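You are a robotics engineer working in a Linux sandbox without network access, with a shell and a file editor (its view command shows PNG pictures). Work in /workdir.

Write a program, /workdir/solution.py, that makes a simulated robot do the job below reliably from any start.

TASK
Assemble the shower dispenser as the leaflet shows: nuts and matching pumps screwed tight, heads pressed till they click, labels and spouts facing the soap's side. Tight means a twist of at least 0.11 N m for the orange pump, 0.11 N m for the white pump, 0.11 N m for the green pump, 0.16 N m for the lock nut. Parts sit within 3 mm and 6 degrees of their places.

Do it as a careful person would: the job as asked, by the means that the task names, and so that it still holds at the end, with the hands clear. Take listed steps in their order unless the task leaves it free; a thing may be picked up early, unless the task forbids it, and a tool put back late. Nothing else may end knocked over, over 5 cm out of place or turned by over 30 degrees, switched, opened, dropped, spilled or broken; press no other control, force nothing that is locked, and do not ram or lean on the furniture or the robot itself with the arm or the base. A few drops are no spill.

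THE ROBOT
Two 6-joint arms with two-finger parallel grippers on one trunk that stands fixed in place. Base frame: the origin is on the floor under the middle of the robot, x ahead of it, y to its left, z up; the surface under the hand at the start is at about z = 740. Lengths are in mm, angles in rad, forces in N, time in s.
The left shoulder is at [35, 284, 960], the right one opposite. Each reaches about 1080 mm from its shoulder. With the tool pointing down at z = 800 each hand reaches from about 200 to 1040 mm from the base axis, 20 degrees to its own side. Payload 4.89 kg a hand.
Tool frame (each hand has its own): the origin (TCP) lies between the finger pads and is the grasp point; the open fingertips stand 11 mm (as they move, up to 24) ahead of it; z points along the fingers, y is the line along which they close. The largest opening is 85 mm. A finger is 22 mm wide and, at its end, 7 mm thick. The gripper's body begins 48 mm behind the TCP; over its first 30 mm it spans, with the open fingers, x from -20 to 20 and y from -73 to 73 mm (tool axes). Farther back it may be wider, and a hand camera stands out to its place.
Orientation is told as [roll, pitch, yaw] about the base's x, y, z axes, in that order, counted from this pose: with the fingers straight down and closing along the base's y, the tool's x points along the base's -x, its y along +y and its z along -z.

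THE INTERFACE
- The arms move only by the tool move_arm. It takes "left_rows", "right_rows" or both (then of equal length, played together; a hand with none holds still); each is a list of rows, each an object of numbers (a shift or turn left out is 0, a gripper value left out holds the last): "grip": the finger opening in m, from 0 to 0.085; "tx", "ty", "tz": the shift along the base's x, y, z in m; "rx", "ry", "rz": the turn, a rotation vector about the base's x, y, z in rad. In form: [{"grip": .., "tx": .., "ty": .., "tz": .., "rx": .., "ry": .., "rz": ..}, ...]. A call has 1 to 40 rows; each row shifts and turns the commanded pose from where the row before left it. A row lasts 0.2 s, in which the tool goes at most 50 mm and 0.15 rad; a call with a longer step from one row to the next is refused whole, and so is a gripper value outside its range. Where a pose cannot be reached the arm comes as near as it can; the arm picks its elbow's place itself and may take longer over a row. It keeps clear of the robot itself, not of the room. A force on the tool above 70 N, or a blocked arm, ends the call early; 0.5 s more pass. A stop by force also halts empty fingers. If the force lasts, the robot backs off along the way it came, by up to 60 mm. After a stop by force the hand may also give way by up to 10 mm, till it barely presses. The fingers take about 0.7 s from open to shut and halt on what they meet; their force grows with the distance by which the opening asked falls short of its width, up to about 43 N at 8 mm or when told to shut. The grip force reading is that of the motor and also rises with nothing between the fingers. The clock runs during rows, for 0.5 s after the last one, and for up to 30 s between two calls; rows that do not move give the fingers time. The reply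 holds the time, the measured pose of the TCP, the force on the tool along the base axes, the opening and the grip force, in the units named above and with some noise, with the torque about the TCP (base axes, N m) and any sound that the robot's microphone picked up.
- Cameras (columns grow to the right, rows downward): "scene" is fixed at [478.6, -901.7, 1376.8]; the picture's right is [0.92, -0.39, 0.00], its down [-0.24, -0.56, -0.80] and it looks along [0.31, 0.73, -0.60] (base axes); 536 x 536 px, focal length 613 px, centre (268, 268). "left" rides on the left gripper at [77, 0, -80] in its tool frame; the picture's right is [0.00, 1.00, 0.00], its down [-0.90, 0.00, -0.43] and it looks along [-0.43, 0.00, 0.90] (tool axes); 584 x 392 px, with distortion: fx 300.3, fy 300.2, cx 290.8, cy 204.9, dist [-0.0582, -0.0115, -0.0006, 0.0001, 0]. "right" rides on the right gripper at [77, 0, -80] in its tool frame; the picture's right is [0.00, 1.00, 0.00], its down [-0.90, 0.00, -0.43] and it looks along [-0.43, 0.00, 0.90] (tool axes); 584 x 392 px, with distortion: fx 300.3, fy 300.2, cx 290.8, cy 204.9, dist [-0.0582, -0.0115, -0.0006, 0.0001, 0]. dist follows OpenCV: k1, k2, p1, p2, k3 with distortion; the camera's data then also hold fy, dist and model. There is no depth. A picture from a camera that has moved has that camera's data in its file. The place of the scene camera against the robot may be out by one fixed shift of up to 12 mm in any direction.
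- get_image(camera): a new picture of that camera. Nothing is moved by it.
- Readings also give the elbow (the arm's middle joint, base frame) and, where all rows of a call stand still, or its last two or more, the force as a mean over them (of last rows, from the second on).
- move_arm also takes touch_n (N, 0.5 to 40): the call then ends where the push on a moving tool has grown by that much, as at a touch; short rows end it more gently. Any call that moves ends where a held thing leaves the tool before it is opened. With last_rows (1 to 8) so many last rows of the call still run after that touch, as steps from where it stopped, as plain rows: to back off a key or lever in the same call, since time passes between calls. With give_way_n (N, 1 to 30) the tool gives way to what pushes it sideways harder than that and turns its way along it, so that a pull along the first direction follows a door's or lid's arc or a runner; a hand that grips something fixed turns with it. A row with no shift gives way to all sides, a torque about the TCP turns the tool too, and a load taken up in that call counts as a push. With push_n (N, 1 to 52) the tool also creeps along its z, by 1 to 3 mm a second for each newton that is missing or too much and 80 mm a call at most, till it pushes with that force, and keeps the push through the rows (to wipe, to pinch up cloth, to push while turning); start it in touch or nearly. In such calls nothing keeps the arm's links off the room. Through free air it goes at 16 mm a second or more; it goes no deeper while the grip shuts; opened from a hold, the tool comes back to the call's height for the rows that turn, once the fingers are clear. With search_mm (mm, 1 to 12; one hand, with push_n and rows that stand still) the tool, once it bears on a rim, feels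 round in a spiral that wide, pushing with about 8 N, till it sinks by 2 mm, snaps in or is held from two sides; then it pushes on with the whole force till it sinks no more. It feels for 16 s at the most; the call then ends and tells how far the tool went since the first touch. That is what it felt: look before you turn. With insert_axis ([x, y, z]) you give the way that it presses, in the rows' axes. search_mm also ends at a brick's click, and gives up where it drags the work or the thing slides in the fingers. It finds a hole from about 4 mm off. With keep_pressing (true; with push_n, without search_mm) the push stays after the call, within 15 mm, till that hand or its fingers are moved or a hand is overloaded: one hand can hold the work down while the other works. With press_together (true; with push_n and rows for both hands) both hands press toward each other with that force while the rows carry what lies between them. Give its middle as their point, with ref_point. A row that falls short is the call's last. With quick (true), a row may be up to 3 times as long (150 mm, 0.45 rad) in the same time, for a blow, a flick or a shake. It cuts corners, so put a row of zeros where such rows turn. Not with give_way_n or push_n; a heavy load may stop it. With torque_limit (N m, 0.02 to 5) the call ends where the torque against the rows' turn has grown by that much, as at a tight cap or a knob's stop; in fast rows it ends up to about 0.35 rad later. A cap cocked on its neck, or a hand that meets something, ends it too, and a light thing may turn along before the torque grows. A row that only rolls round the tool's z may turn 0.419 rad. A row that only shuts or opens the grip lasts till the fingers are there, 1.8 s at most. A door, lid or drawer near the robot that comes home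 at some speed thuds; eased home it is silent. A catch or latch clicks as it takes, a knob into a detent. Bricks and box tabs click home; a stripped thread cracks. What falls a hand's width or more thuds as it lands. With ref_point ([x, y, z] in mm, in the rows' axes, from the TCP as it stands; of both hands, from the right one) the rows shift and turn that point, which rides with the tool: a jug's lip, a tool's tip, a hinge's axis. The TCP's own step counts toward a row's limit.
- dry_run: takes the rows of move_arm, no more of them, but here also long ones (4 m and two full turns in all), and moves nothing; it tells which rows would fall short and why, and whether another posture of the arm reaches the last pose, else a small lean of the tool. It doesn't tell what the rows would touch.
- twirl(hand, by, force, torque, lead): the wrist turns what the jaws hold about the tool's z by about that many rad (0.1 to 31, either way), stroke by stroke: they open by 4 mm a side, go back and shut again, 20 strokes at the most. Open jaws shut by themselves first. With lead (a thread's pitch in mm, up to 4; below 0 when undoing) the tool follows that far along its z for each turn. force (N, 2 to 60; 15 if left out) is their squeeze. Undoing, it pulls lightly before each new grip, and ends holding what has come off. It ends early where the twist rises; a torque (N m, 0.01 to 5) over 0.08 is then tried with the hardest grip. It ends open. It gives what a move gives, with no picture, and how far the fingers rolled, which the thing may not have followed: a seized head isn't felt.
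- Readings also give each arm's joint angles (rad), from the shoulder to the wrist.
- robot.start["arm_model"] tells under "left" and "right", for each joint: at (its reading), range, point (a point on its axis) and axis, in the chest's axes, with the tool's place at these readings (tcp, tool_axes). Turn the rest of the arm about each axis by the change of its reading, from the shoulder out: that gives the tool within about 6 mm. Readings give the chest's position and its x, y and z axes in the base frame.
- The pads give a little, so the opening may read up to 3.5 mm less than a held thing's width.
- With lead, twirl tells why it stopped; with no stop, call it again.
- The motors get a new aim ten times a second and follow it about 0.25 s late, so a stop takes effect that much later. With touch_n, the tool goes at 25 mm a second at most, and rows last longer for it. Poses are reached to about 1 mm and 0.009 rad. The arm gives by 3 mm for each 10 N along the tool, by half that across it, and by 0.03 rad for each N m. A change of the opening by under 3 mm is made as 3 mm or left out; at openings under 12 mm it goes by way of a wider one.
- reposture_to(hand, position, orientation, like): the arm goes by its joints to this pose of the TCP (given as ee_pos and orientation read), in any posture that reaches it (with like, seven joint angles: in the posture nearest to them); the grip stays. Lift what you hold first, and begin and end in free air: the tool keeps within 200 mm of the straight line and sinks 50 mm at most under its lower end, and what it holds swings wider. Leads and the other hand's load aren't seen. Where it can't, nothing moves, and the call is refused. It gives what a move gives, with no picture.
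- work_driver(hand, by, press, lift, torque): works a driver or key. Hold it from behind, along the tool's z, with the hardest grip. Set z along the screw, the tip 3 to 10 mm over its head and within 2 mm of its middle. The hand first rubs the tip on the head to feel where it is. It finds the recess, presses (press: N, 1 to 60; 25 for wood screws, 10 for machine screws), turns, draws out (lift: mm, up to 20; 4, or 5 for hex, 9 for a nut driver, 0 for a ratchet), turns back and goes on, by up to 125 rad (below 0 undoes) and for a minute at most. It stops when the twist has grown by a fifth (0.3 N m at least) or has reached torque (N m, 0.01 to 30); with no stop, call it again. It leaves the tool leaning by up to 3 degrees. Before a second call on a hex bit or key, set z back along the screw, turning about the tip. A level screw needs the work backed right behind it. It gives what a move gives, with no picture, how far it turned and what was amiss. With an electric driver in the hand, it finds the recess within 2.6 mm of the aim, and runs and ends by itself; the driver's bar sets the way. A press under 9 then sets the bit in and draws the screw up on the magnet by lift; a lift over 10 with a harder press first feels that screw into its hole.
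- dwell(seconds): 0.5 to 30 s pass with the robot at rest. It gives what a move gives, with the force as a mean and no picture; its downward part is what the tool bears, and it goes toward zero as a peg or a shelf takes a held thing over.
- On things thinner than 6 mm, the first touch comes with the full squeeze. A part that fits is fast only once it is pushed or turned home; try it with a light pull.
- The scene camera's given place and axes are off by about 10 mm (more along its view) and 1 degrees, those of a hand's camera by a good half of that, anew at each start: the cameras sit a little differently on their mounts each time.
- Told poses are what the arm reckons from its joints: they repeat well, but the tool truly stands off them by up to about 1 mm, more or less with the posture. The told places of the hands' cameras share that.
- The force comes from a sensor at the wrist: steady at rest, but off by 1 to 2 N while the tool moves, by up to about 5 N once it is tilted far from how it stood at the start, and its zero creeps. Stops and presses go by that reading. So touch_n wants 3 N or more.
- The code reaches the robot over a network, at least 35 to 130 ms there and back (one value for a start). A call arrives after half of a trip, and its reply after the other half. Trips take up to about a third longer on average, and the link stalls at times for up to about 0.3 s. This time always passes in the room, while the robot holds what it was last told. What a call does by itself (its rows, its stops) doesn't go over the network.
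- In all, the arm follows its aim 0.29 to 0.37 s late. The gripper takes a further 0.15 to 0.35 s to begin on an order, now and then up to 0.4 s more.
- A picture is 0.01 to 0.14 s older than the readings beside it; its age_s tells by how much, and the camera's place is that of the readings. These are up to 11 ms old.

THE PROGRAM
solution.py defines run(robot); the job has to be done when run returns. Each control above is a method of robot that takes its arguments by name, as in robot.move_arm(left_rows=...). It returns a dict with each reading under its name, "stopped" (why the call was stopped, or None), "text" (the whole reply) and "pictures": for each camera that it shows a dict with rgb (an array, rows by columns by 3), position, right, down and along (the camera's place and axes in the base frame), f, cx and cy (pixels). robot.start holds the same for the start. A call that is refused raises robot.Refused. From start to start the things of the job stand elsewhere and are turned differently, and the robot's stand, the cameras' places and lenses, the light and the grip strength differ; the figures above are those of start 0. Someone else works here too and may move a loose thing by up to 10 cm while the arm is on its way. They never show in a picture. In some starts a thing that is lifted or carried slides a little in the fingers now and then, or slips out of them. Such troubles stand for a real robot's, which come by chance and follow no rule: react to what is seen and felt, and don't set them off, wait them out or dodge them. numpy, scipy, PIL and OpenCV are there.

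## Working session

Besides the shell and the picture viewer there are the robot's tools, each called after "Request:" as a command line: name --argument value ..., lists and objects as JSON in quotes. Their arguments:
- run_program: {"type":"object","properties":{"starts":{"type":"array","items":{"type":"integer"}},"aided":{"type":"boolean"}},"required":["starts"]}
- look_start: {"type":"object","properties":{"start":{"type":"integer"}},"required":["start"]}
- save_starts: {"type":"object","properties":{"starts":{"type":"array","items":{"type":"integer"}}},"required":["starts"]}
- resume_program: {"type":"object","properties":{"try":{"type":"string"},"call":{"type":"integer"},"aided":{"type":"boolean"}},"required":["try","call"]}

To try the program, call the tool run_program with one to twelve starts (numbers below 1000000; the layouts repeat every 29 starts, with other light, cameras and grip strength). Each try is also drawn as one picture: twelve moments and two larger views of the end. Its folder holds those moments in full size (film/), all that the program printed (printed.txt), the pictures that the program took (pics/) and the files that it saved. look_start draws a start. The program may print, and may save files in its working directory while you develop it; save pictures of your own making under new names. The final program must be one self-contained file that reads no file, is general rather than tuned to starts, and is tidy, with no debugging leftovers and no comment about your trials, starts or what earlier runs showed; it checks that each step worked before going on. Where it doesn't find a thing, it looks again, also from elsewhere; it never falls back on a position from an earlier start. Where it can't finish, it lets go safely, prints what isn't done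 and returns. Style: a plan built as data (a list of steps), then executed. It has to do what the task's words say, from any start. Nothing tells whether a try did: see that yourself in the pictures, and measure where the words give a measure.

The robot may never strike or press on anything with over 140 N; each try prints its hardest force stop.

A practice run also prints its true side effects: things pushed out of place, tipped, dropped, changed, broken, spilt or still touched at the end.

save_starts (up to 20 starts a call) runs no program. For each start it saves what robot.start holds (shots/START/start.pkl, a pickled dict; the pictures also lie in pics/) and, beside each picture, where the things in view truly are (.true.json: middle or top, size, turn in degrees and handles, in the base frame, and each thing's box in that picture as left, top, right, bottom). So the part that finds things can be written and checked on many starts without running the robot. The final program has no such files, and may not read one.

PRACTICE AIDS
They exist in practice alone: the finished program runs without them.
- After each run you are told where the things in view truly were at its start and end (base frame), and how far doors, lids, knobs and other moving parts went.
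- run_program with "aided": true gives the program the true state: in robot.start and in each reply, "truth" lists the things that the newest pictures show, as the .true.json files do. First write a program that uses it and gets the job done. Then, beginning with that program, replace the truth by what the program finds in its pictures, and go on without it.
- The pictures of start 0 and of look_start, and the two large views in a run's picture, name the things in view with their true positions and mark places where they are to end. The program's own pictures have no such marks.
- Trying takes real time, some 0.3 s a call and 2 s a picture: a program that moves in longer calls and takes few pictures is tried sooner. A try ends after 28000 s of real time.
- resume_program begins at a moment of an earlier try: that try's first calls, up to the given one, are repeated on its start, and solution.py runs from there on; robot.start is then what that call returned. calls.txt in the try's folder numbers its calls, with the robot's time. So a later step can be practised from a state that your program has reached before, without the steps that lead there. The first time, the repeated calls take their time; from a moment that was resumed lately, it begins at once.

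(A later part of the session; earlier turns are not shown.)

View /workdir/pics/m.png

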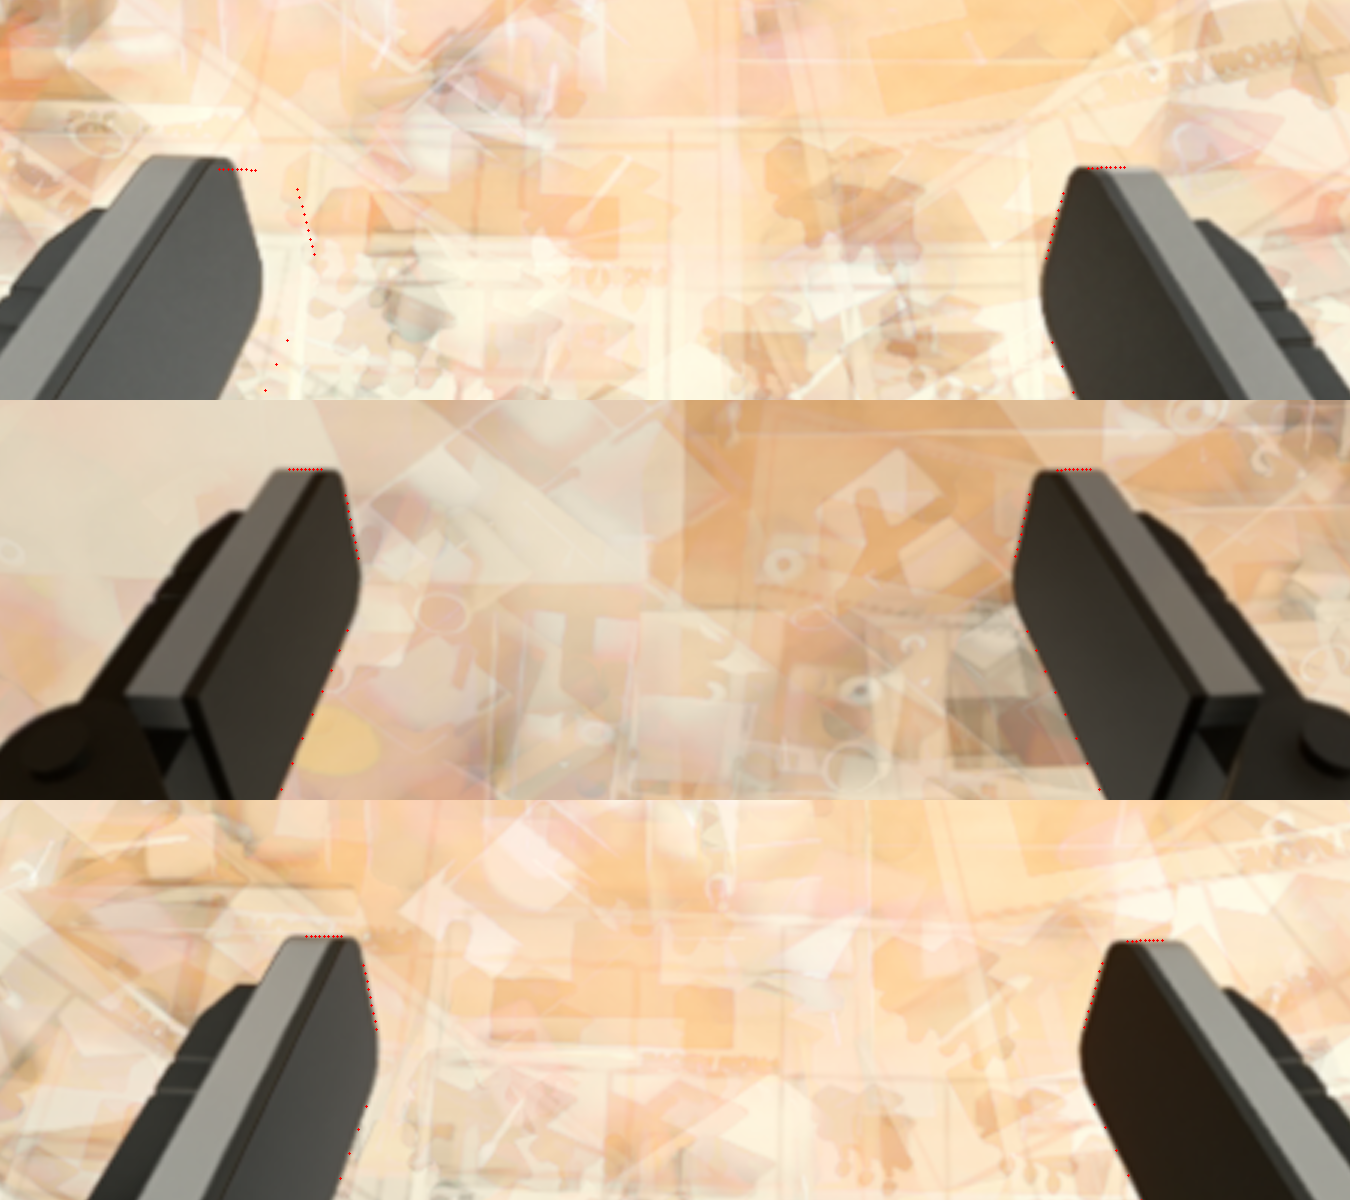

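```bash
cd /workdir; wc -l src/*.py; cat mk.sh dev/res.sh dev/ed.py; ls runs | tail -30
```

```text
   92 src/a_geom.py
  100 src/b_kin.py
   95 src/c_solid.py
   62 src/d_parts.py
  219 src/e_view.py
   79 src/f_calib.py
  166 src/g_world.py
  163 src/g_z_find.py
  173 src/h_hand.py
  181 src/i_plan.py
  486 src/k_job.py
 1816 total
#!/bin/bash
cd /workdir; cat src/*.py "$@" > solution.py; python -m py_compile solution.py
#!/bin/bash
# usage: res.sh [run-prefix call]  -> builds a logging solution, resuming from that state if given
cd /workdir
if [ -n "$1" ]; then f=$(ls /workdir/runs/$1*/s$(printf %04d $2).pkl | head -1); sed -i "s#^RESUME=.*#RESUME='$f'#" dev/log.py; echo $f; else sed -i "s#^RESUME=.*#RESUME=None#" dev/log.py; fi
./mk.sh dev/log.py
def sub(f,a,b):
    f='/workdir/src/'+f.removesuffix('.py')+'.py';s=open(f).read(); assert s.count(a)==1,(f,a,s.count(a)); open(f,'w').write(s.replace(a,b))
def cut(f,a,z,b):
    """replace from marker a up to (not including) marker z"""
    f='/workdir/src/'+f.removesuffix('.py')+'.py';s=open(f).read(); assert s.count(a)==1,(f,a,s.count(a)); i=s.index(a);j=s.index(z,i+1) if z else len(s); open(f,'w').write(s[:i]+b+s[j:])
023_start0
024_start0
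025_start118
025_start123
025_start130
025_start133
026_start145
026_start146
026_start148
026_start149
026_start150
026_start151
026_start152
026_start158
026_start162
026_start163
026_start166
026_start168
027_start175
027_start182
027_start183
027_start184
027_start185
027_start186
027_start189
027_start190
027_start193
027_start194
027_start196
027_start198
```

```bash
cd /workdir; cat src/a_geom.py src/f_calib.py
```

```text
"""Assembles the shower dispenser of the leaflet with two arms and their hand cameras.

Lengths are in mm, angles in rad, forces in N. A pose is a 4 x 4 matrix in the base frame.
"""
import itertools
from dataclasses import dataclass, replace
from functools import partial

import cv2
import numpy as np
from scipy import ndimage
from scipy.optimize import least_squares
from scipy.spatial import ConvexHull
from scipy.spatial.transform import Rotation

HANDS = ("left", "right")
TABLE = 740.0
OPEN = 85.0
UP = np.array([0.0, 0.0, 1.0])


class Failed(Exception):
    """A step did not work."""


# ---------------------------------------------------------------- poses

def shift(x=0.0, y=0.0, z=0.0):
    pose = np.eye(4)
    pose[:3, 3] = x, y, z
    return pose


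def turn(x=0.0, y=0.0, z=0.0):
    """The pose that turns by the rotation vector (x, y, z)."""
    pose = np.eye(4)
    pose[:3, :3] = cv2.Rodrigues(np.array([x, y, z], float))[0]
    return pose


def inverse(pose):
    result = np.eye(4)
    result[:3, :3] = pose[:3, :3].T
    result[:3, 3] = -pose[:3, :3].T @ pose[:3, 3]
    return result


def carry(pose, points):
    return np.asarray(points, float) @ pose[:3, :3].T + pose[:3, 3]


def carry_spheres(poses, spheres):
    """The spheres (x, y, z, radius) at each of these poses."""
    poses = np.asarray(poses).reshape(-1, 4, 4)
    centres = spheres[:, :3] @ poses[:, :3, :3].transpose(0, 2, 1) + poses[:, None, :3, 3]
    return np.concatenate([centres, np.broadcast_to(spheres[:, 3:], (*centres.shape[:2], 1))], 2)


def rotation_between(start, end):
    return Rotation.from_matrix(end[:3, :3] @ start[:3, :3].T).as_rotvec()


def distance(a, b):
    return float(np.linalg.norm(a[:3, 3] - b[:3, 3]))


def yaw_of(pose):
    return float(np.arctan2(pose[1, 0], pose[0, 0]))


def wrap(angle):
    return (angle + np.pi) % (2 * np.pi) - np.pi


def unit(vectors):
    vectors = np.asarray(vectors, float)
    return vectors / np.maximum(np.linalg.norm(vectors, axis=-1, keepdims=True), 1e-9)


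def between(start, end, share):
    pose = turn(*rotation_between(start, end) * share) @ start
    pose[:3, 3] = start[:3, 3] + (end - start)[:3, 3] * share
    return pose


def line(start, end, step=20.0, angle=0.1):
    """Poses along the straight line from start (left out) to end."""
    count = int(max(distance(start, end) / step, np.linalg.norm(rotation_between(start, end)) / angle)) + 1
    return [between(start, end, number / count) for number in range(1, count + 1)]


DOWN = turn(y=np.pi)  # the tool at orientation [0, 0, 0]


# ---------------------------------------------------------------- where a hand camera really sits

# Edges of an open finger that show against the room: both ends, y counted from the pad.
FINGER_EDGES = (((10, 1.5, 8.7), (10, 5.5, 8.7)), ((5, 0, 11), (-5, 0, 11)), ((-11, 0, 4), (-11, 0, -22)))


def matched_rays(views):
    """Features seen in two views: the views' numbers and the rays in each."""
    sift, matcher = cv2.SIFT_create(2000, contrastThreshold=0.015), cv2.BFMatcher()
    found = []
    for view in views:
        mask = cv2.erode(view.free.astype(np.uint8), np.ones((25, 25), np.uint8))
        spots, descriptors = sift.detectAndCompute(cv2.cvtColor(view.rgb, cv2.COLOR_RGB2GRAY), mask)
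        small = np.array([spot.size < 12 for spot in spots])
        found.append((view.rays(np.array([spot.pt for spot in spots])[small] - 0.25), descriptors[small]))
    pairs = []
    for i, j in itertools.combinations(range(len(views)), 2):
        back = [match.trainIdx for match in matcher.match(found[j][1], found[i][1])]
        for best, second in matcher.knnMatch(found[i][1], found[j][1], k=2):
            ray_a, ray_b = found[i][0][best.queryIdx], found[j][0][best.trainIdx]
            rides_along = np.linalg.norm(ray_a - ray_b) < 0.03
            if best.distance < 0.75 * second.distance and back[best.trainIdx] == best.queryIdx and not rides_along:
                pairs.append((i, j, ray_a, ray_b))
    return [np.array(column) for column in zip(*pairs)]


def finger_marks(views, camera):
    """Points on the fingers' edges, the pixels at which they show, and the edges' outward normals."""
    view, half = views[0], np.mean([v.opening for v in views]) / 2
    backlit = np.sort([v.smooth for v in views], 0)[-3:].mean(0)
    edges = [carry(view.tool, (np.linspace(*ends, 9) + (0, half, 0)) * (1, side, 1))
             for ends in FINGER_EDGES for side in (1, -1)]
    points = np.vstack(edges)
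    normals = normals_of(view, points, np.repeat([unit(edge[-1] - edge[0]) for edge in edges], 9, 0))
    pads = [carry(view.tool, (0, side * (half + 2), -5)) for _ in FINGER_EDGES for side in (1, -1)]
    normals *= np.sign(((view.project(points) - view.project(np.repeat(pads, 9, 0))) * normals).sum(1))[:, None]
    shifts = np.array(list(itertools.product(np.arange(-16, 16.1, 1.0), repeat=3)))
    pixels = view.project(points - shifts[:, None], camera)
    light = np.log(backlit.mean(2) + 10)
    step = light[view.index(pixels + 3 * normals)] - light[view.index(pixels - 3 * normals)]
    pixels = pixels[np.tanh(step).sum(1).argmax()]
    offsets = np.arange(-6, 6.1, 0.5)
    places, weights = peaks_of(view.contrast(pixels, normals, offsets, backlit), offsets)
    seen = np.median(places[np.arange(len(points)), weights.argmax(1)].reshape(-1, 9), 1)
    return points, pixels + normals * np.repeat(seen, 9)[:, None], normals


def calibrate(views):
    """The mount's error, from features shared by these views and from where the open fingers show."""
    first, second, rays_a, rays_b = matched_rays(views)
    told = np.array([view.told for view in views])
    camera = views[0].tool @ np.mean([inverse(view.tool) @ view.told for view in views], 0)
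    points, pixels, normals = finger_marks(views, camera)

    def mount(x):
        return shift(*x[:3]) @ turn(*x[3:] / 1000)

    def errors(x):
        """In pixels: how far matched rays miss each other, and how far the fingers are off."""
        poses = told @ mount(x)
        a, b = poses[first], poses[second]
        ray_a, ray_b = (np.einsum("nij,nj->ni", p[:, :3, :3], rays) for p, rays in ((a, rays_a), (b, rays_b)))
        base = b[:, :3, 3] - a[:, :3, 3]
        plane_a, plane_b = np.cross(base, ray_b), np.cross(base, ray_a)
        slope = sum((np.einsum("nij,ni->nj", p[:, :3, :2], plane) ** 2).sum(1)
                    for p, plane in ((a, plane_a), (b, plane_b)))
        return (views[0].focal[0] * (ray_a * plane_a).sum(1) / np.sqrt(slope + 1e-9),
                ((views[0].project(points, camera @ mount(x)) - pixels) * normals).sum(1))

    def weighted(x, weights):
        miss, off = errors(x)
        return np.r_[weights * miss, 1.5 * off, x / 10]

    x = least_squares(weighted, np.zeros(6), args=(0.0,), method="lm").x
    for scale in (6, 4, 2, 1, 0.6, 0.4, 0.4):
        x = least_squares(weighted, x, args=(1 / (1 + (errors(x)[0] / scale) ** 2),), method="lm").x
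    return mount(x)
```

```bash
cd /workdir; cat src/c_solid.py src/d_parts.py src/e_view.py
```

```text
# ---------------------------------------------------------------- shapes

FAR = 25.0  # larger gaps are all alike


def outline(length, width, corner, z, x=0.0, y=0.0):
    """A closed rectangle with round corners, level at height z."""
    points = []
    for quarter, (sx, sy) in enumerate(((1, 1), (-1, 1), (-1, -1), (1, -1))):
        for angle in (quarter + np.linspace(0, 1, 7 if corner else 1)) * np.pi / 2:
            points.append((x + sx * (length / 2 - corner) + corner * np.cos(angle),
                           y + sy * (width / 2 - corner) + corner * np.sin(angle), z))
    return np.array(points + points[:1])


def ring(diameter, z, x=0.0, y=0.0):
    return outline(diameter, diameter, diameter / 2, z, x, y)


class Solid:
    """An upright block with round corners and, by `edge`, a rounded top and bottom."""

    def __init__(self, length, width, bottom, top, corner=0.0, edge=0.0, x=0.0, y=0.0, colour=None, traced=True,
                 blends=False):
        self.middle = np.array([x, y, (bottom + top) / 2])
        self.half = np.array([length, width, top - bottom]) / 2
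        self.corner, self.colour = corner, colour
        self.traced = traced  # its outline shows as an edge
        self.blends = blends  # it looks like the table, and things may lie on it
        layers = []
        for angle in np.linspace(0, np.pi / 2, 4 if edge else 1):
            inset, rise = edge * (1 - np.cos(angle)), edge * (1 - np.sin(angle))
            for z in (bottom + rise, top - rise):
                layers.append(outline(length - 2 * inset, width - 2 * inset, max(corner - inset, 0), z, x, y))
        self.points = np.unique(np.vstack(layers).round(4), axis=0)
        self.faces = np.unique(ConvexHull(self.points).equations.round(3), axis=0)

    def gap(self, points):
        """The signed distance of points, given in the solid's frame."""
        def outside(a, b):
            return np.hypot(a.clip(0), b.clip(0)) + np.maximum(a, b).clip(max=0)

        x, y, z = np.moveaxis(abs(points - self.middle) - self.half, -1, 0)
        return outside(outside(x + self.corner, y + self.corner) - self.corner, z)

    def samples(self):
        """Points that fill the solid evenly."""
        axes = [np.linspace(-half, half, int(half / 7) + 2) for half in self.half]
        grid = np.stack(np.meshgrid(*axes), -1).reshape(-1, 3)
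        return self.middle + grid - unit(grid * (1, 1, 0)) * self.gap(self.middle + grid).clip(0)[:, None]

    def hides(self, eye, points):
        """Which points lie behind or inside this solid as seen from the eye."""
        rays = points - eye
        radius = np.linalg.norm(self.half)
        near = np.flatnonzero(np.linalg.norm(np.cross(unit(rays), self.middle - eye), axis=1) < radius)
        hidden = np.zeros(len(points), bool)
        if len(near):
            speed = rays[near] @ self.faces[:, :3].T
            speed[abs(speed) < 1e-9] = 1e-9
            time = -(self.faces[:, :3] @ eye + self.faces[:, 3] + 0.35) / speed
            enter = np.where(speed < 0, time, 0).max(1)
            hidden[near] = enter < np.where(speed > 0, time, 1).min(1).clip(max=1)
        return hidden


def cylinder(diameter, bottom, top, **more):
    return Solid(diameter, diameter, bottom, top, corner=diameter / 2, **more)


class Shape:
    """Solids, and the curves on them that show as edges besides their outlines."""

    def __init__(self, solids, curves=()):
        self.solids, self.curves = solids, curves
        corners = np.vstack([solid.points for solid in solids])
        self.low, self.high = corners.min(0), corners.max(0)
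        self.middle = (self.low + self.high) / 2
        self.points = np.vstack([solid.samples() for solid in solids])
        self.spheres = np.pad(self.points, ((0, 0), (0, 1)))

    def gaps(self, pose, spheres):
        """How far each sphere is from the shape at this pose; FAR where it is nowhere near."""
        gaps = np.full(len(spheres), FAR)
        corners = carry(pose, list(itertools.product(*zip(self.low, self.high))))
        near = np.arange(len(spheres))
        for axis in (1, 0, 2):
            at, reach = spheres[near, axis], spheres[near, 3] + FAR
            near = near[(at > corners[:, axis].min() - reach) & (at < corners[:, axis].max() + reach)]
        if len(near):
            local = carry(inverse(pose), spheres[near, :3])
            gaps[near] = np.min([solid.gap(local) for solid in self.solids], 0) - spheres[near, 3]
        return gaps


# The rack's frame: x along the pockets, the tray toward -y, the origin on the table under the middle pocket.
PITCH, POST, FLOOR, TRAY = 72.0, 126.0, 6.0, -66.0
SHOULDER, BOTTLE_TOP, STUD_TOP, BAR_THICKNESS = 100.0, 126.0, 125.3, 5.0
NUT_SEAT, PUMP_SEAT, HEAD_SEAT, SOAP_SEAT = 111.0, 126.5, 143.7, 10.3
COLLAR = 14.2  # the radius of a pump's collar


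def rack_shape():
    solids = [Solid(280, 66, 0, 5.5, y=2.4, colour="steel", traced=False),
              Solid(99.7, 69, 0, 5.5, y=-65.1, colour="steel", traced=False),
              Solid(280, 1.8, 5.5, 65.6, y=34.7, traced=False)]
    rim = [(140, 33.8), (140, -30.6), (49.8, -30.6), (49.8, -99.6), (0, -99.6)]
    lip = [(12, 28.1), (38.5, 28.1), (38.5, -28.1), (12, -28.1), (12, -31.1), (41.5, -31.1), (41.5, 31.1), (12, 31.1)]
    curves = [outline(280, 1.8, 0, 65.6, y=34.7), outline(200.4, 56.4, 0, 21.1)]
    for side in (-1, 1):
        solids += [cylinder(11.5, 5.5, 106.5, x=side * POST), cylinder(5.8, 106.5, STUD_TOP, x=side * POST),
                   Solid(200.4, 3, 5.5, 21.1, y=side * 26.7, traced=False),
                   Solid(3, 62.2, 5.5, 12.1, x=side * 40, y=TRAY, traced=False)]
        curves += [np.array([(side * 140, 33.8, 65.6)] + [(side * x, y, 5.5) for x, y in rim]),
                   np.array([(side * x, TRAY + y, 12.1) for x, y in lip + lip[:1]]),
                   outline(15.6, 50.4, 0, 21.1, side * PITCH / 2)]
    for x in (-PITCH, 0, PITCH):
        curves.append(outline(50.4, 50.4, 0, 21.1, x))
        solids += [Solid(3, 50.4, 5.5, 21.1, x=x + side * 26.7, traced=False) for side in (-1, 1)]
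    return Shape(solids, curves)


def bottle_shape(colour):
    """The label is on the face toward -y."""
    return Shape([Solid(47.2, 47.2, 0, SHOULDER, corner=4.5, edge=3, colour=colour + " black"),
                  cylinder(22, SHOULDER, BOTTLE_TOP)], [ring(16.5, BOTTLE_TOP), ring(22, BOTTLE_TOP)])


def pump_shape(colour):
    """The origin is the middle of the collar, the stem points along z."""
    return Shape([cylinder(2 * COLLAR, -8.9, 8.9, edge=1, colour=colour), cylinder(13.6, 8.9, 17, colour=colour),
                  cylinder(7.5, 17, 25.7, edge=1.5, colour=colour), cylinder(10, -25, -8.9, colour="white"),
                  cylinder(5, -71, -25, colour="white")])


RACK = rack_shape()
BAR = Shape([Solid(279.5, 39.6, 0, BAR_THICKNESS, corner=8, colour="black")],
            [ring(25.3, BAR_THICKNESS, x) for x in (-PITCH, 0, PITCH)]
            + [ring(7.8, BAR_THICKNESS, x) for x in (-POST, POST)])
BAR_REST = Shape([Solid(85, 14, 0, 12)] + [Solid(11, 60, 0, 12, x=x) for x in (-37, 37)])
NUT = Shape([cylinder(23.5, 0, 14, colour="steel", traced=False)], [ring(22.8, 14), ring(6, 14)])
HEAD = Shape([cylinder(23.8, 11, 20.8, edge=1.5, colour="black"), cylinder(16.5, 0, 11, colour="black"),
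              Solid(6.8, 21.6, 13.2, 20, corner=1, edge=1, y=-18.8, colour="black")])  # the spout points to -y
DISH = Shape([Solid(74.2, 53.6, 3, 16, corner=8, colour="teal"), Solid(70, 50, 0, 3, corner=6, traced=False)],
             [outline(69, 48.5, 5.5, 16)])
SOAP = Shape([Solid(60.8, 39.2, 0, 21.5, corner=5.8, edge=4, colour="pink")])
HOLDER = Shape([Solid(189.5, 46.5, 69, 74, corner=6), Solid(189.5, 69.5, 0, 6.5, corner=2, blends=True)]
               + [Solid(7.5, 46.5, 6.5, 69, x=x) for x in (-90, 90)]
               + [cylinder(16, 72, 73.5, x=x, colour="creased", traced=False) for x in (-60, 0, 60)],
               [ring(14, 74, x) for x in (-60, 0, 60)])

# What nuts, pumps and heads go onto, each in the frame of the part when it is home.
STUD = Shape([cylinder(5.8, 0.5, 14.3)], [ring(5.8, 14.3)])
NECK = Shape([cylinder(22, -15, 5.5)], [ring(16.5, 5.5), ring(22, 5.5)])
STEM = Shape([cylinder(2 * COLLAR, -26.1, -8.3, edge=1), cylinder(13.6, -8.3, -0.2), cylinder(7.5, -0.2, 8.5, edge=1.5)])


# ---------------------------------------------------------------- pictures

EDGE_WEIGHT = 0.3  # neighbouring edge points err alike, so each counts for less than one


def fingertip(opening):
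    """How far the fingertips stand ahead of the TCP at this opening."""
    return np.sqrt(57.5 ** 2 - (opening / 2 - 5.5) ** 2) - 33.0


def finger_hulls(opening):
    """Convex pieces of both fingers in the tool frame."""
    inner, tip = opening / 2, fingertip(opening)
    pieces = [[(11, inner, tip), (11, inner + 7, tip), (11, inner, tip - 38), (11, inner + 7, tip - 38)],
              [(8, inner + 7, tip - 3), (8, inner + 14, tip - 14), (8, inner + 7, tip - 40), (8, inner + 18, tip - 40)],
              [(20, inner + 2, tip - 40), (20, inner + 18, tip - 35), (20, 76, -46), (20, 76, -80), (20, 10, -80)]]
    return [np.array([(sx * x, sy * y, z) for x, y, z in piece for sx in (1, -1)])
            for piece in pieces for sy in (1, -1)]


class View:
    """A picture from a hand camera. `mount` corrects the camera's told place on the hand."""

    def __init__(self, picture, tool, opening, mount):
        self.rgb = picture["rgb"]
        self.smooth = cv2.GaussianBlur(self.rgb.astype(np.float32), (0, 0), 0.7)
        self.size = np.array(self.rgb.shape[1::-1])
        self.focal = np.array([picture["f"], picture.get("fy", picture["f"])])
        self.centre = np.array([picture["cx"], picture["cy"]]) - 0.5
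        self.lens = np.array(picture.get("dist", np.zeros(5)), float)
        self.told = shift(*picture["position"])
        axes = np.stack([picture[axis] for axis in ("right", "down", "along")], 1)
        self.told[:3, :3] = Rotation.from_matrix(axes).as_matrix()
        self.tool, self.opening = tool, opening
        self.wood = None  # the table's colour in this camera
        self.remount(mount)

    def remount(self, mount):
        self.pose = self.told @ mount
        self.eye = self.pose[:3, 3]
        fingers = np.zeros(self.rgb.shape[:2], np.uint8)
        for hull in finger_hulls(self.opening):
            dense = (hull[:, None] + (hull[None] - hull[:, None]) * np.linspace(0, 1, 9)[:, None, None, None])
            pixels = self.project(carry(self.tool, dense.reshape(-1, 3)))
            cv2.fillConvexPoly(fingers, cv2.convexHull(pixels.round().astype(np.int32)), 1)
        self.free = cv2.dilate(fingers, np.ones((7, 7), np.uint8)) == 0
        self.free[[0, 1, -2, -1]] = self.free[:, [0, 1, -2, -1]] = False

    def cover(self, solids, pose):
        """The pixels that these solids take up, with a margin."""
        covered = np.zeros(self.free.shape, np.uint8)
        for solid in solids:
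            cv2.fillConvexPoly(covered, cv2.convexHull(self.project(carry(pose, solid.points)).round().astype(np.int32)), 1)
        return cv2.dilate(covered, np.ones((5, 5), np.uint8)) > 0

    def project(self, points, pose=None):
        pose = self.pose if pose is None else pose
        local = (points - pose[:3, 3]) @ pose[:3, :3]
        flat = local[..., :2] / np.maximum(local[..., 2:], 1.0)
        x, y = np.moveaxis(flat / np.maximum(np.linalg.norm(flat, axis=-1, keepdims=True) / 1.6, 1), -1, 0)
        k1, k2, p1, p2, k3 = self.lens
        square = x * x + y * y
        gain = 1 + square * (k1 + square * (k2 + square * k3))
        bent = np.stack([x * gain + 2 * p1 * x * y + p2 * (square + 2 * x * x),
                         y * gain + 2 * p2 * x * y + p1 * (square + 2 * y * y)], -1)
        return bent * self.focal + self.centre

    def rays(self, pixels):
        """Directions through these pixels in the camera's frame."""
        bent = ((np.asarray(pixels, float) - self.centre) / self.focal).reshape(-1, 1, 2)
        flat = cv2.undistortPoints(bent, np.eye(3), self.lens).reshape(-1, 2)
        return np.c_[flat, np.ones(len(flat))]

    def index(self, pixels):
        """Rows and columns of these pixels; those outside fall on the border, which is never free."""
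        whole = np.clip(pixels.round().astype(int), 0, self.size - 1)
        return whole[..., 1], whole[..., 0]

    def contrast(self, pixels, normals, offsets, image=None):
        """How sharply the colour changes along each normal, at these offsets from each pixel."""
        image = self.smooth if image is None else image
        along = pixels[:, None] + normals[:, None] * offsets[None, :, None]
        tangents = normals[:, None, ::-1] * (1, -1)
        change = 0
        for side, sign in itertools.product((-1, 0, 1), (-1, 1)):
            at = (along + side * tangents + sign * 0.7 * normals[:, None]).astype(np.float32)
            change = change + sign * cv2.remap(image, at, None, cv2.INTER_CUBIC, borderMode=cv2.BORDER_REPLICATE)
        return np.linalg.norm(change, axis=-1) / 4.2


def trace(view, shape, pose, spacing=3.0):
    """Points along the edges that the shape would show, and the edges' directions there."""
    curves = [carry(pose, curve) for curve in shape.curves]
    for solid in shape.solids:
        if solid.traced:
            points = carry(pose, solid.points)
            local = (points - view.eye) @ view.pose[:3, :3]
            flat = local[:, :2] / np.maximum(local[:, 2:], 1.0)
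            order = cv2.convexHull(flat.astype(np.float32), returnPoints=False).ravel()
            curves.append(points[np.r_[order, order[0]]])
    points, directions = [], []
    for curve in curves:
        steps = np.diff(curve, axis=0)
        rays = unit(curve - view.eye)
        run = np.r_[0, np.cumsum(np.linalg.norm(np.diff(rays, axis=0), axis=1) * view.focal[0] + 1e-9)]
        stations = np.arange(spacing / 2, run[-1], spacing)
        piece = np.searchsorted(run, stations) - 1
        points.append(curve[piece] + steps[piece] * ((stations - run[piece]) / np.diff(run)[piece])[:, None])
        directions.append(unit(steps[piece]))
    return np.vstack(points), np.vstack(directions)


def unhidden(eye, points, bodies):
    """Which points none of these (shape, pose) pairs hides from the eye."""
    seen = np.ones(len(points), bool)
    for shape, pose in bodies:
        back = inverse(pose)
        local_eye, local = carry(back, eye), carry(back, points)
        for solid in shape.solids:
            seen[seen] = ~solid.hides(local_eye, local[seen])
    return seen


def in_sight(view, points, bodies):
    """Which points are in the picture and hidden neither by the fingers nor by these bodies."""
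    seen = view.free[view.index(view.project(points))]
    seen[seen] = unhidden(view.eye, points[seen], bodies)
    return seen


def normals_of(view, points, directions):
    tangents = unit(view.project(points + 0.2 * directions) - view.project(points - 0.2 * directions))
    return tangents[:, ::-1] * (1, -1)


def edges_apart(view, shape, pose, other):
    """How far apart, across the line of sight, the shape's edges show at these two poses."""
    points, directions = trace(view, shape, pose)
    across = ((carry(other @ inverse(pose), points) - points) * unit(np.cross(points - view.eye, directions))).sum(1)
    seen = in_sight(view, points, [(shape, pose)])
    return float(np.sqrt(across[seen] @ across[seen] / max(seen.sum(), 1)))


def peaks_of(contrast, offsets):
    """Places and weights of the local maxima in each row; the weight is 0 elsewhere."""
    before, here, after = contrast[:, :-2], contrast[:, 1:-1], contrast[:, 2:]
    peak = (here >= before) & (here > after) & (here > 3.0)
    bend = np.minimum(before - 2 * here + after, -1e-6)
    places = offsets[1:-1] + np.clip((before - after) / (2 * bend), -0.5, 0.5) * (offsets[1] - offsets[0])
    return places, peak * here / (here + 12.0)


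def best_step(slope, places, weights, offsets, so_far, search):
    """The change of pose that brings most edge points onto peaks, and the share of points that it brings there.

    `slope` tells by how many pixels each point moves for each part of the change.
    """
    rows, starts = np.arange(len(slope)), np.zeros((1, slope.shape[1]))

    def pulls(step, width):
        return weights * np.exp(-0.5 * ((places - (slope @ step)[:, None]) / width) ** 2)

    def refined(step):
        for width in (1.3, 1.0, 1.0, 0.8, 0.7, 0.7):
            pull = pulls(step, width)
            best = pull.argmax(1)
            weighted = slope * pull[rows, best][:, None] * EDGE_WEIGHT
            step = np.linalg.solve(weighted.T @ slope + np.eye(len(step)), weighted.T @ places[rows, best] - so_far)
        return step

    if search:
        profile = ndimage.gaussian_filter1d(ndimage.maximum_filter1d(weights, 3), 1.5, mode="constant")
        tries = np.vstack([starts, np.random.default_rng(0).normal(size=(1500, slope.shape[1]))])
        some = rows[::len(rows) // 800 + 1]
        columns = ((tries @ slope[some].T - offsets[1]) * 2).round().astype(int).clip(0, profile.shape[1] - 1)
        starts = np.vstack([starts, tries[np.argsort(-profile[some, columns].sum(1))[:8]]])
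    step = max(map(refined, starts),
               key=lambda step: EDGE_WEIGHT * pulls(step, 0.7).max(1).sum() - ((so_far + step) ** 2).sum() / 2)
    return step, float((pulls(step, 1.0) > 0.6 * weights.clip(0.3)).any(1).mean())


def fit_edges(shape, pose, views, spread, others=(), frame=None):
    """Lays the shape's edges on those in the pictures.

    `spread` tells how far the pose may be off: three shifts and three turns about the axes of `frame`
    (the base's at the shape's origin if left out). Returns the pose and the share of edges that were found.
    """
    spread = np.array(spread, float)
    loose = np.flatnonzero(spread)
    frame = shift(*pose[:3, 3]) if frame is None else frame
    total = np.zeros(len(loose))
    start, share = pose, 0.0

    def moved(amounts):
        full = np.zeros(6)
        full[loose] = amounts * spread[loose]
        return frame @ shift(*full[:3]) @ turn(*full[3:]) @ inverse(frame)

    for reach, search in ((16, True), (4, False), (3, False)):
        offsets = np.arange(-reach, reach + 0.1, 0.5)
        slopes, contrasts = [], []
        for view in views:
            points, directions = trace(view, shape, pose)
            seen = in_sight(view, points, [(shape, pose), *others])
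            if seen.sum() < 6:
                continue
            points, directions = points[seen], directions[seen]
            pixels, normals = view.project(points), normals_of(view, points, directions)
            slopes.append(np.stack([((view.project(carry(moved(0.01 * e), points)) - pixels) * normals).sum(1) * 100
                                    for e in np.eye(len(loose))], 1))
            contrasts.append(view.contrast(pixels, normals, offsets))
        if not slopes:
            return pose, 0.0
        step, share = best_step(np.vstack(slopes), *peaks_of(np.vstack(contrasts), offsets), offsets, total, search)
        total += step
        pose = moved(total) @ start
    return pose, share
```

```bash
cd /workdir; cat src/g_world.py src/g_z_find.py
```

```text
# ---------------------------------------------------------------- the things of the job

@dataclass(eq=False)
class Grasp:
    pose: np.ndarray  # of the tool in the thing's frame
    width: float
    cost: float
    seats: bool  # it is firm and exact enough for seating the thing

    @property
    def wide(self):
        return min(self.width + 14, OPEN)

    @property
    def loose(self):
        return min(self.width + 8, OPEN)


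def grasps(height, width, yaws, depths, tilts=range(-45, 46, 15), sides=(0,), frame=shift(), cost=0.0):
    """Ways to close on a thing at this height, the fingertips reaching past it by one of the depths.

    Those with a cost of their own only serve to shift the thing on the table.
    """
    return [Grasp(frame @ shift(z=height) @ turn(z=np.radians(yaw)) @ shift(x=side) @ turn(y=np.radians(tilt)) @ DOWN
                  @ shift(z=depth - fingertip(width)), width, cost + 0.05 * rank + 0.01 * abs(side), not cost)
            for yaw in yaws for tilt in tilts for side in sides for rank, depth in enumerate(depths)]


@dataclass(eq=False)
class Kind:
    name: str
    shape: Shape
    grasps: list = ()
    rests: tuple = (shift(),)  # how it lies on the table, and how else after a fall
    turns: int = 1  # how many turns about z leave it alike
    labelled: bool = False  # only a label tells its four sides apart
    clear: float = 0.7  # the share of its edges that shows in most light
    swivel: float = 0.005  # how far it may turn about the tool's axis between the fingers
    entry: float = 0.0  # from how far above its seat it is lowered
    drop: float = 0.0  # how far above its seat it may be let go
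    lean: float = 1.4  # how far the tool may lean when it sets it there
    perch: float = 0.0  # how far above its seat it stands till it is screwed or pressed home
    mate: Shape = None  # what it goes onto, in the seat's frame

    def fit(self, pose, views, reach, others):
        """The pose, up to about `reach` from this one along the table, that fits the views best, and how well."""
        radius = np.linalg.norm(np.ptp(carry(pose, self.shape.points)[:, :2], axis=0)) / 2
        if abs(pose[2, 2]) > 0.9:
            return fit_edges(self.shape, pose, views, (reach, reach, 0, 0, 0, reach / radius), others)
        frame = shift(*pose[:3, 3]) @ turn(z=np.arctan2(pose[1, 2], pose[0, 2]))  # lying, maybe propped up
        return fit_edges(self.shape, pose, views, (reach, reach, 0.8 * reach, 0, reach / 60, reach / radius), others, frame)


COLOURS = ("orange", "white", "green")
LYING = turn(y=np.pi / 2)
QUARTERS = range(0, 360, 90)
FINE_TILTS = range(-40, 41, 8)
ACROSS = [side * tilt for tilt in range(45, 136, 15) for side in (1, -1)]
PUMP_GRASPS = (grasps(0, 2 * COLLAR, (0, 180), (10, 7), range(-150, 151, 15))
               + grasps(0, 2 * COLLAR, (-15, 15, 165, 195), (6,), ACROSS, cost=1)
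               + grasps(11, 17.8, (90, 270), (3,), range(-16, 17, 8), frame=inverse(LYING), cost=3)
               + grasps(-23, 10, (0, 180), (7,), ACROSS, cost=1.5))
KINDS = {kind.name: kind for kind in (
    Kind("rack", RACK),
    Kind("holder", HOLDER, turns=2, clear=0.58),
    Kind("bar rest", BAR_REST, turns=2),
    *(Kind(colour + " bottle", bottle_shape(colour), grasps(90, 47.4, QUARTERS, (14, 9)),
           (shift(), shift(z=23.6) @ LYING), labelled=True, entry=75) for colour in COLOURS),
    Kind("bar", BAR, grasps(2.5, 39.6, (0, 180), (4, 1), range(-30, 31, 10)), (shift(z=11.5), shift()),
         turns=2, entry=42, drop=2.5),
    Kind("nut", NUT, grasps(7, 23.5, range(0, 360, 20), (4.5, 3, 1.5), range(-30, 31, 15)), (shift(), shift(z=11.7) @ LYING),
         turns=6, clear=0.8, entry=25, lean=0.02, perch=6, mate=STUD),
    *(Kind(colour + " pump", pump_shape(colour), PUMP_GRASPS, (shift(z=COLLAR) @ LYING,),
           turns=24, entry=72, perch=15.5, mate=NECK) for colour in COLOURS),
    Kind("head", HEAD, grasps(15, 23.8, [side * yaw for yaw in range(62, 119, 14) for side in (1, -1)], (8,)),
         swivel=0.08, entry=20, lean=0.02, perch=5.9, mate=STEM),
    Kind("dish", DISH, grasps(13, 74.2, (90, 270), (4.5, 3), FINE_TILTS, (0, -8, 8)) + grasps(11, 53.6, (0, 180), (5,)),
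         turns=2, clear=0.62, entry=25, drop=1.5),
    Kind("soap", SOAP, grasps(15, 60.8, (90, 270), (4,), FINE_TILTS, (0, -6, 6)) + grasps(15, 39.2, (0, 180), (4,)),
         turns=2, entry=30, drop=5))}
INVENTORY = ("rack", "bar", "orange bottle", "green bottle", "white bottle", "dish", "soap", "holder",
             "head", "head", "head", "orange pump", "green pump", "nut", "nut", "white pump")
TALLEST, STANDS = 190.0, 275.0  # the heights of the finished dispenser and of the stands behind it
COUNTER = np.array([-390.0, -60.0, 205.0])  # the corner of a counter, from the stands, the side table and the table top


@dataclass(eq=False)
class Thing:
    kind: Kind
    pose: np.ndarray = None  # None while it is in a hand or lost
    seat: np.ndarray = None  # its pose in the rack's frame, once it is mounted

    @property
    def middle(self):
        return carry(self.pose, self.kind.shape.middle)

    @property
    def top(self):
        return np.r_[self.middle[:2], carry(self.pose, self.kind.shape.points)[:, 2].max()]


@dataclass(eq=False)
class World:
    """What is known to lie on the table."""
    things: list
    table: list = ()  # points (x, y) that are known to be on the table
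    wall: tuple = ((0.0,), (2000.0,))  # for some y, the x at which the stands at the back begin
    side: float = -np.inf  # the y at which the side table begins

    @property
    def rack(self):
        return self.named("rack")[0]

    def wall_at(self, y):
        return np.interp(y, *self.wall)

    def named(self, name):
        return [thing for thing in self.things if thing.kind.name == name]

    def placed(self, *skip):
        return [thing for thing in self.things if thing.pose is not None and thing not in skip]

    def loose(self):
        """The parts that lie on the table."""
        return [thing for thing in self.placed() if thing.kind.grasps and thing.seat is None]

    def bodies(self, *skip):
        return [(thing.kind.shape, thing.pose) for thing in self.placed(*skip)]

    def changed(self, without=(), more=()):
        """A world like this one in which to try something out."""
        return replace(self, things=[thing for thing in self.things if thing not in without] + list(more))

    def place(self, thing, pose):
        """Notes where the thing is, or that it is lost. What is mounted goes with the rack."""
        thing.pose = pose
        for part in self.things if thing is self.rack else ():
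            if part.seat is not None:
                part.pose = None if pose is None else pose @ part.seat

    def mount(self, thing, seat):
        thing.pose, thing.seat = self.rack.pose @ seat, seat

    def at(self, name, seat):
        """The thing of this name that is mounted at this seat or stands over it, or None."""
        return next((thing for thing in self.named(name)
                     if thing.seat is not None and abs(thing.seat - seat)[:2, 3].max() < 10), None)

    def gaps(self, spheres, *skip):
        """For each set of spheres, the least distance from the things, the stands and the counter."""
        height = spheres[..., 2] - spheres[..., 3] - TABLE
        recess = np.clip(0.15 * (spheres[..., 2] - TABLE), 0, 35)
        gaps = np.maximum(self.wall_at(spheres[..., 1]) + recess - spheres[..., 0] - spheres[..., 3], height - STANDS + 18)
        corner = COUNTER + (min(self.wall[1]), self.side, TABLE)
        gaps = np.minimum(gaps, (spheres[..., :3] - corner).max(-1) - spheres[..., 3])
        low = height < TALLEST + FAR
        near = spheres[low]
        gaps[low] = np.min([gaps[low]] + [shape.gaps(pose, near) for shape, pose in self.bodies(*skip)], 0)
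        return gaps.min(-1).clip(max=FAR)


def heights(spheres):
    """For each set of spheres, the least distance from the table."""
    return (spheres[..., 2] - spheres[..., 3]).min(-1) - TABLE


# ---------------------------------------------------------------- finding things

CELL = 2.5
WORK_AREA = ((540, 1220), (-800, 560))


def ramp(values, low, high):
    return np.clip((values - low) / (high - low), 0, 1)


def plane(area, height=0.0, cell=CELL):
    x, y = np.meshgrid(*(np.arange(low, high + cell / 2, cell) for low, high in area), indexing="ij")
    return np.stack([x, y, np.full_like(x, TABLE + height)], -1)


def table_colour(views):
    """The table's colour as it would show if no channel were overexposed."""
    points = plane(((700, 950), (-500, 300)), cell=5)
    pixels = 1 + np.vstack([view.smooth[at][view.free[at]] for view in views for at in [view.index(view.project(points))]])
    wooden = pixels[pixels[:, 0] > 1.25 * pixels[:, 2]]
    sound = wooden[wooden[:, 0] <= max(250, np.percentile(wooden[:, 0], 10))]
    return np.median(sound / sound[:, 1:2], 0) * np.median(wooden[:, 1])


def tints(pixels, wood):
    """How well these pixels match each named colour, judged against the colour of the table."""
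    light = np.log((pixels + 8) / (wood + 8))
    red, blue = light[..., 0] - light[..., 1] + 0.19, light[..., 2] - light[..., 1] - 0.27
    level, pale = light.mean(-1), ramp(blue, -0.19, -0.1)
    tinted = pale * ramp(-pixels.min(-1), -245, -232)
    pink, teal = tinted * ramp(red + 0.7 * blue, 0.04, 0.1), tinted * ramp(-red, 0.05, 0.13)
    grey = pale * (1 - pink) * (1 - teal)
    return {"orange": ramp(red, 0.29, 0.41), "green": (1 - pale) * ramp(-red, 0.05, 0.17), "pink": pink, "teal": teal,
            "steel": grey, "white": grey * ramp(level, -0.5, -0.15), "black": pale * ramp(-level, 0.2, 0.55)}


def creases(view):
    """Where the brightness changes sharply."""
    light = np.log(view.smooth.mean(2) + 20)
    return ramp(np.hypot(*np.gradient(light)), 0.01, 0.06)


def nearest(views, point, bodies):
    """The few views that show the point largest."""
    views = [view for view in views if in_sight(view, np.array([point]), bodies)[0]]
    return sorted(views, key=lambda view: np.linalg.norm(view.eye - point))[:4]


class Finder:
    """Finds things on the table in a set of views. What is known already is masked out."""

    def __init__(self, views, world, area=WORK_AREA):
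        self.views, self.world, self.area = views, world, area
        self.maps = [{name: (255 * values).astype(np.uint8)
                      for name, values in {**tints(view.smooth, view.wood), "creased": creases(view)}.items()}
                     for view in views]
        self.unexplained = [view.free.copy() for view in views]
        for thing in world.placed():
            self.mask(thing)

    def mask(self, thing):
        for view, unexplained in zip(self.views, self.unexplained):
            unexplained &= ~view.cover([solid for solid in thing.kind.shape.solids if not solid.blends], thing.pose)

    def votes(self, height, colours):
        """For each cell of a level plane, the share of the views in which it has each of these colours."""
        points = plane(self.area, height).astype(np.float32)
        total, count = np.zeros((len(colours), *points.shape[:2]), np.float32), 0.02
        for view, maps, unexplained in zip(self.views, self.maps, self.unexplained):
            at = view.index(view.project(points, view.pose.astype(np.float32)))
            weight = unexplained[at] * (300 / np.linalg.norm(points - view.eye, axis=-1)) ** 3
            total += [weight * np.max([maps[name][at] for name in colour.split()], 0) / 255 for colour in colours]
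            count = count + weight
        return dict(zip(colours, (total / count).astype(np.float32)))

    def guesses(self, kind, rest, number):
        """The poses at which the colours best match a thing that lies so, and how well."""
        solids = [solid for solid in kind.shape.solids if solid.colour]
        parts = set()
        for solid in solids:
            heights = carry(rest, solid.points)[:, 2]
            levels = (heights.min() + 5, heights.max() - 4) if np.ptp(heights) > 40 else (heights.mean(),)
            parts |= {(3 * round(level / 3), solid.colour) for level in levels}
        votes = {height: self.votes(height, [c for h, c in parts if h == height]) for height in dict(parts)}
        radius = CELL * (np.linalg.norm(carry(rest, kind.shape.points)[:, :2], axis=1).max() // CELL + 5)
        span = 2 * np.pi / (1 if abs(rest[2, 2]) < 0.9 else 4 if kind.labelled else kind.turns)
        yaws = np.linspace(0, span, int(span * radius / 8) + 1, endpoint=False)
        scores = 1
        for height, colour in parts:
            layers = []
            for yaw in yaws:
                local = carry(inverse(shift(z=TABLE) @ turn(z=yaw) @ rest), plane([(-radius, radius)] * 2, height))
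                gaps = np.array([solid.gap(local) for solid in solids])
                gap = gaps[[solid.colour == colour for solid in solids]].min(0)
                inside, around = gap < 1, (gaps.min(0) > 3) & (gap < 11)
                kernel = inside / max(inside.sum(), 1) - around / max(around.sum(), 1)
                layers.append(cv2.filter2D(votes[height][colour], -1, kernel.astype(np.float32)))
            scores = scores * (np.array(layers).clip(0) + 0.01) ** (1 / len(parts))
        points = plane(self.area)
        scores *= (points[..., 0] < self.world.wall_at(points[..., 1]) - 18) & (points[..., 1] > self.world.side)
        found = []
        for _ in range(number):
            turned, *cell = np.unravel_index(scores.argmax(), scores.shape)
            place = points[tuple(cell)]
            found.append((scores.max(), shift(*place) @ turn(z=yaws[turned]) @ rest))
            alike = abs((yaws - yaws[turned] + span / 2) % span - span / 2) < 0.4 + 4 / radius
            scores[alike[:, None, None] & (np.linalg.norm(points - place, axis=-1) < 15)] = 0
        return found

    def match(self, kind, rests):
        """The share of edges found for the best match of this kind, and its pose."""
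        guesses = sorted((guess for rest in rests for guess in self.guesses(kind, rest, 6)), key=lambda g: -g[0])
        best, result = 0.0, (0.0, None)
        for score, pose in guesses:
            if score > max(0.1, 0.6 * guesses[0][0]) and result[0] < 0.88:
                bodies = self.world.bodies()
                pose, share = kind.fit(pose, nearest(self.views, carry(pose, kind.shape.middle), bodies), 5.0, bodies)
                note("  guess", kind.name, pose[:3, 3].round(), round(score, 2), round(share, 2))
                if share + score / 2 > best:
                    best, result = share + score / 2, (share, pose)
        return result

    def find(self, things, fallen=False):
        """Gives these things the poses at which they show, the clearest first."""
        for doubt in (0.0, 0.15):
            for thing in [thing for thing in things if thing.pose is None]:
                kind = thing.kind
                share, pose = self.match(kind, kind.rests if fallen else kind.rests[:1])
                if share > kind.clear - doubt:
                    self.world.place(thing, pose)
                    self.mask(thing)

    def bounds(self):
        """Where the pale stands at the back begin, for each y, and where the pale side table begins."""
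        grey = (self.votes(0, ["steel"])["steel"] > 0.4).astype(np.uint8)
        grey = cv2.morphologyEx(grey, cv2.MORPH_CLOSE, np.ones((3, 3), np.uint8))
        wide, deep = (cv2.morphologyEx(grey, cv2.MORPH_OPEN, np.ones(size, np.uint8)) > 0 for size in ((9, 61), (91, 9)))
        x, y, _ = np.moveaxis(plane(self.area), -1, 0)
        rack = self.world.rack.pose[:3, 3]
        side = y[deep & (x < rack[0]) & (y < rack[1] - 200)].max(initial=-np.inf)
        front = np.where(wide & (x > rack[0] + 90) & (y > side + 20), x, np.inf).min(0)
        stands = np.isfinite(front)
        front = np.interp(y[0], y[0, stands], front[stands]) if stands.any() else x[-1]
        return (y[0], ndimage.minimum_filter1d(front, 33)), side


def label_evidence(thing, views, bodies):
    """For each side of a bottle, how much darker its middle is than its upper rim; nan where no view shows it."""
    spots = np.array([(x, -24.3, z) for z in (92, 70, 60, 50, 40, 30) for x in (-13, -10, 10, 13)])
    evidence = np.full(4, np.nan)
    for side in range(4):
        pose = thing.pose @ turn(z=side * np.pi / 2)
        points, differences = carry(pose, spots), []
        for view in views:
            seen = in_sight(view, points, bodies)
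            if unit(view.eye - points[0]) @ -pose[:3, 1] > 0.25 and seen[:4].sum() > 1 and seen[4:].sum() > 7:
                light = np.log(view.smooth[view.index(view.project(points))].max(1) + 15)
                differences.append(np.median(light[:4][seen[:4]]) - np.median(light[4:][seen[4:]]))
        if differences:
            evidence[side] = np.median(differences)
    return evidence
```

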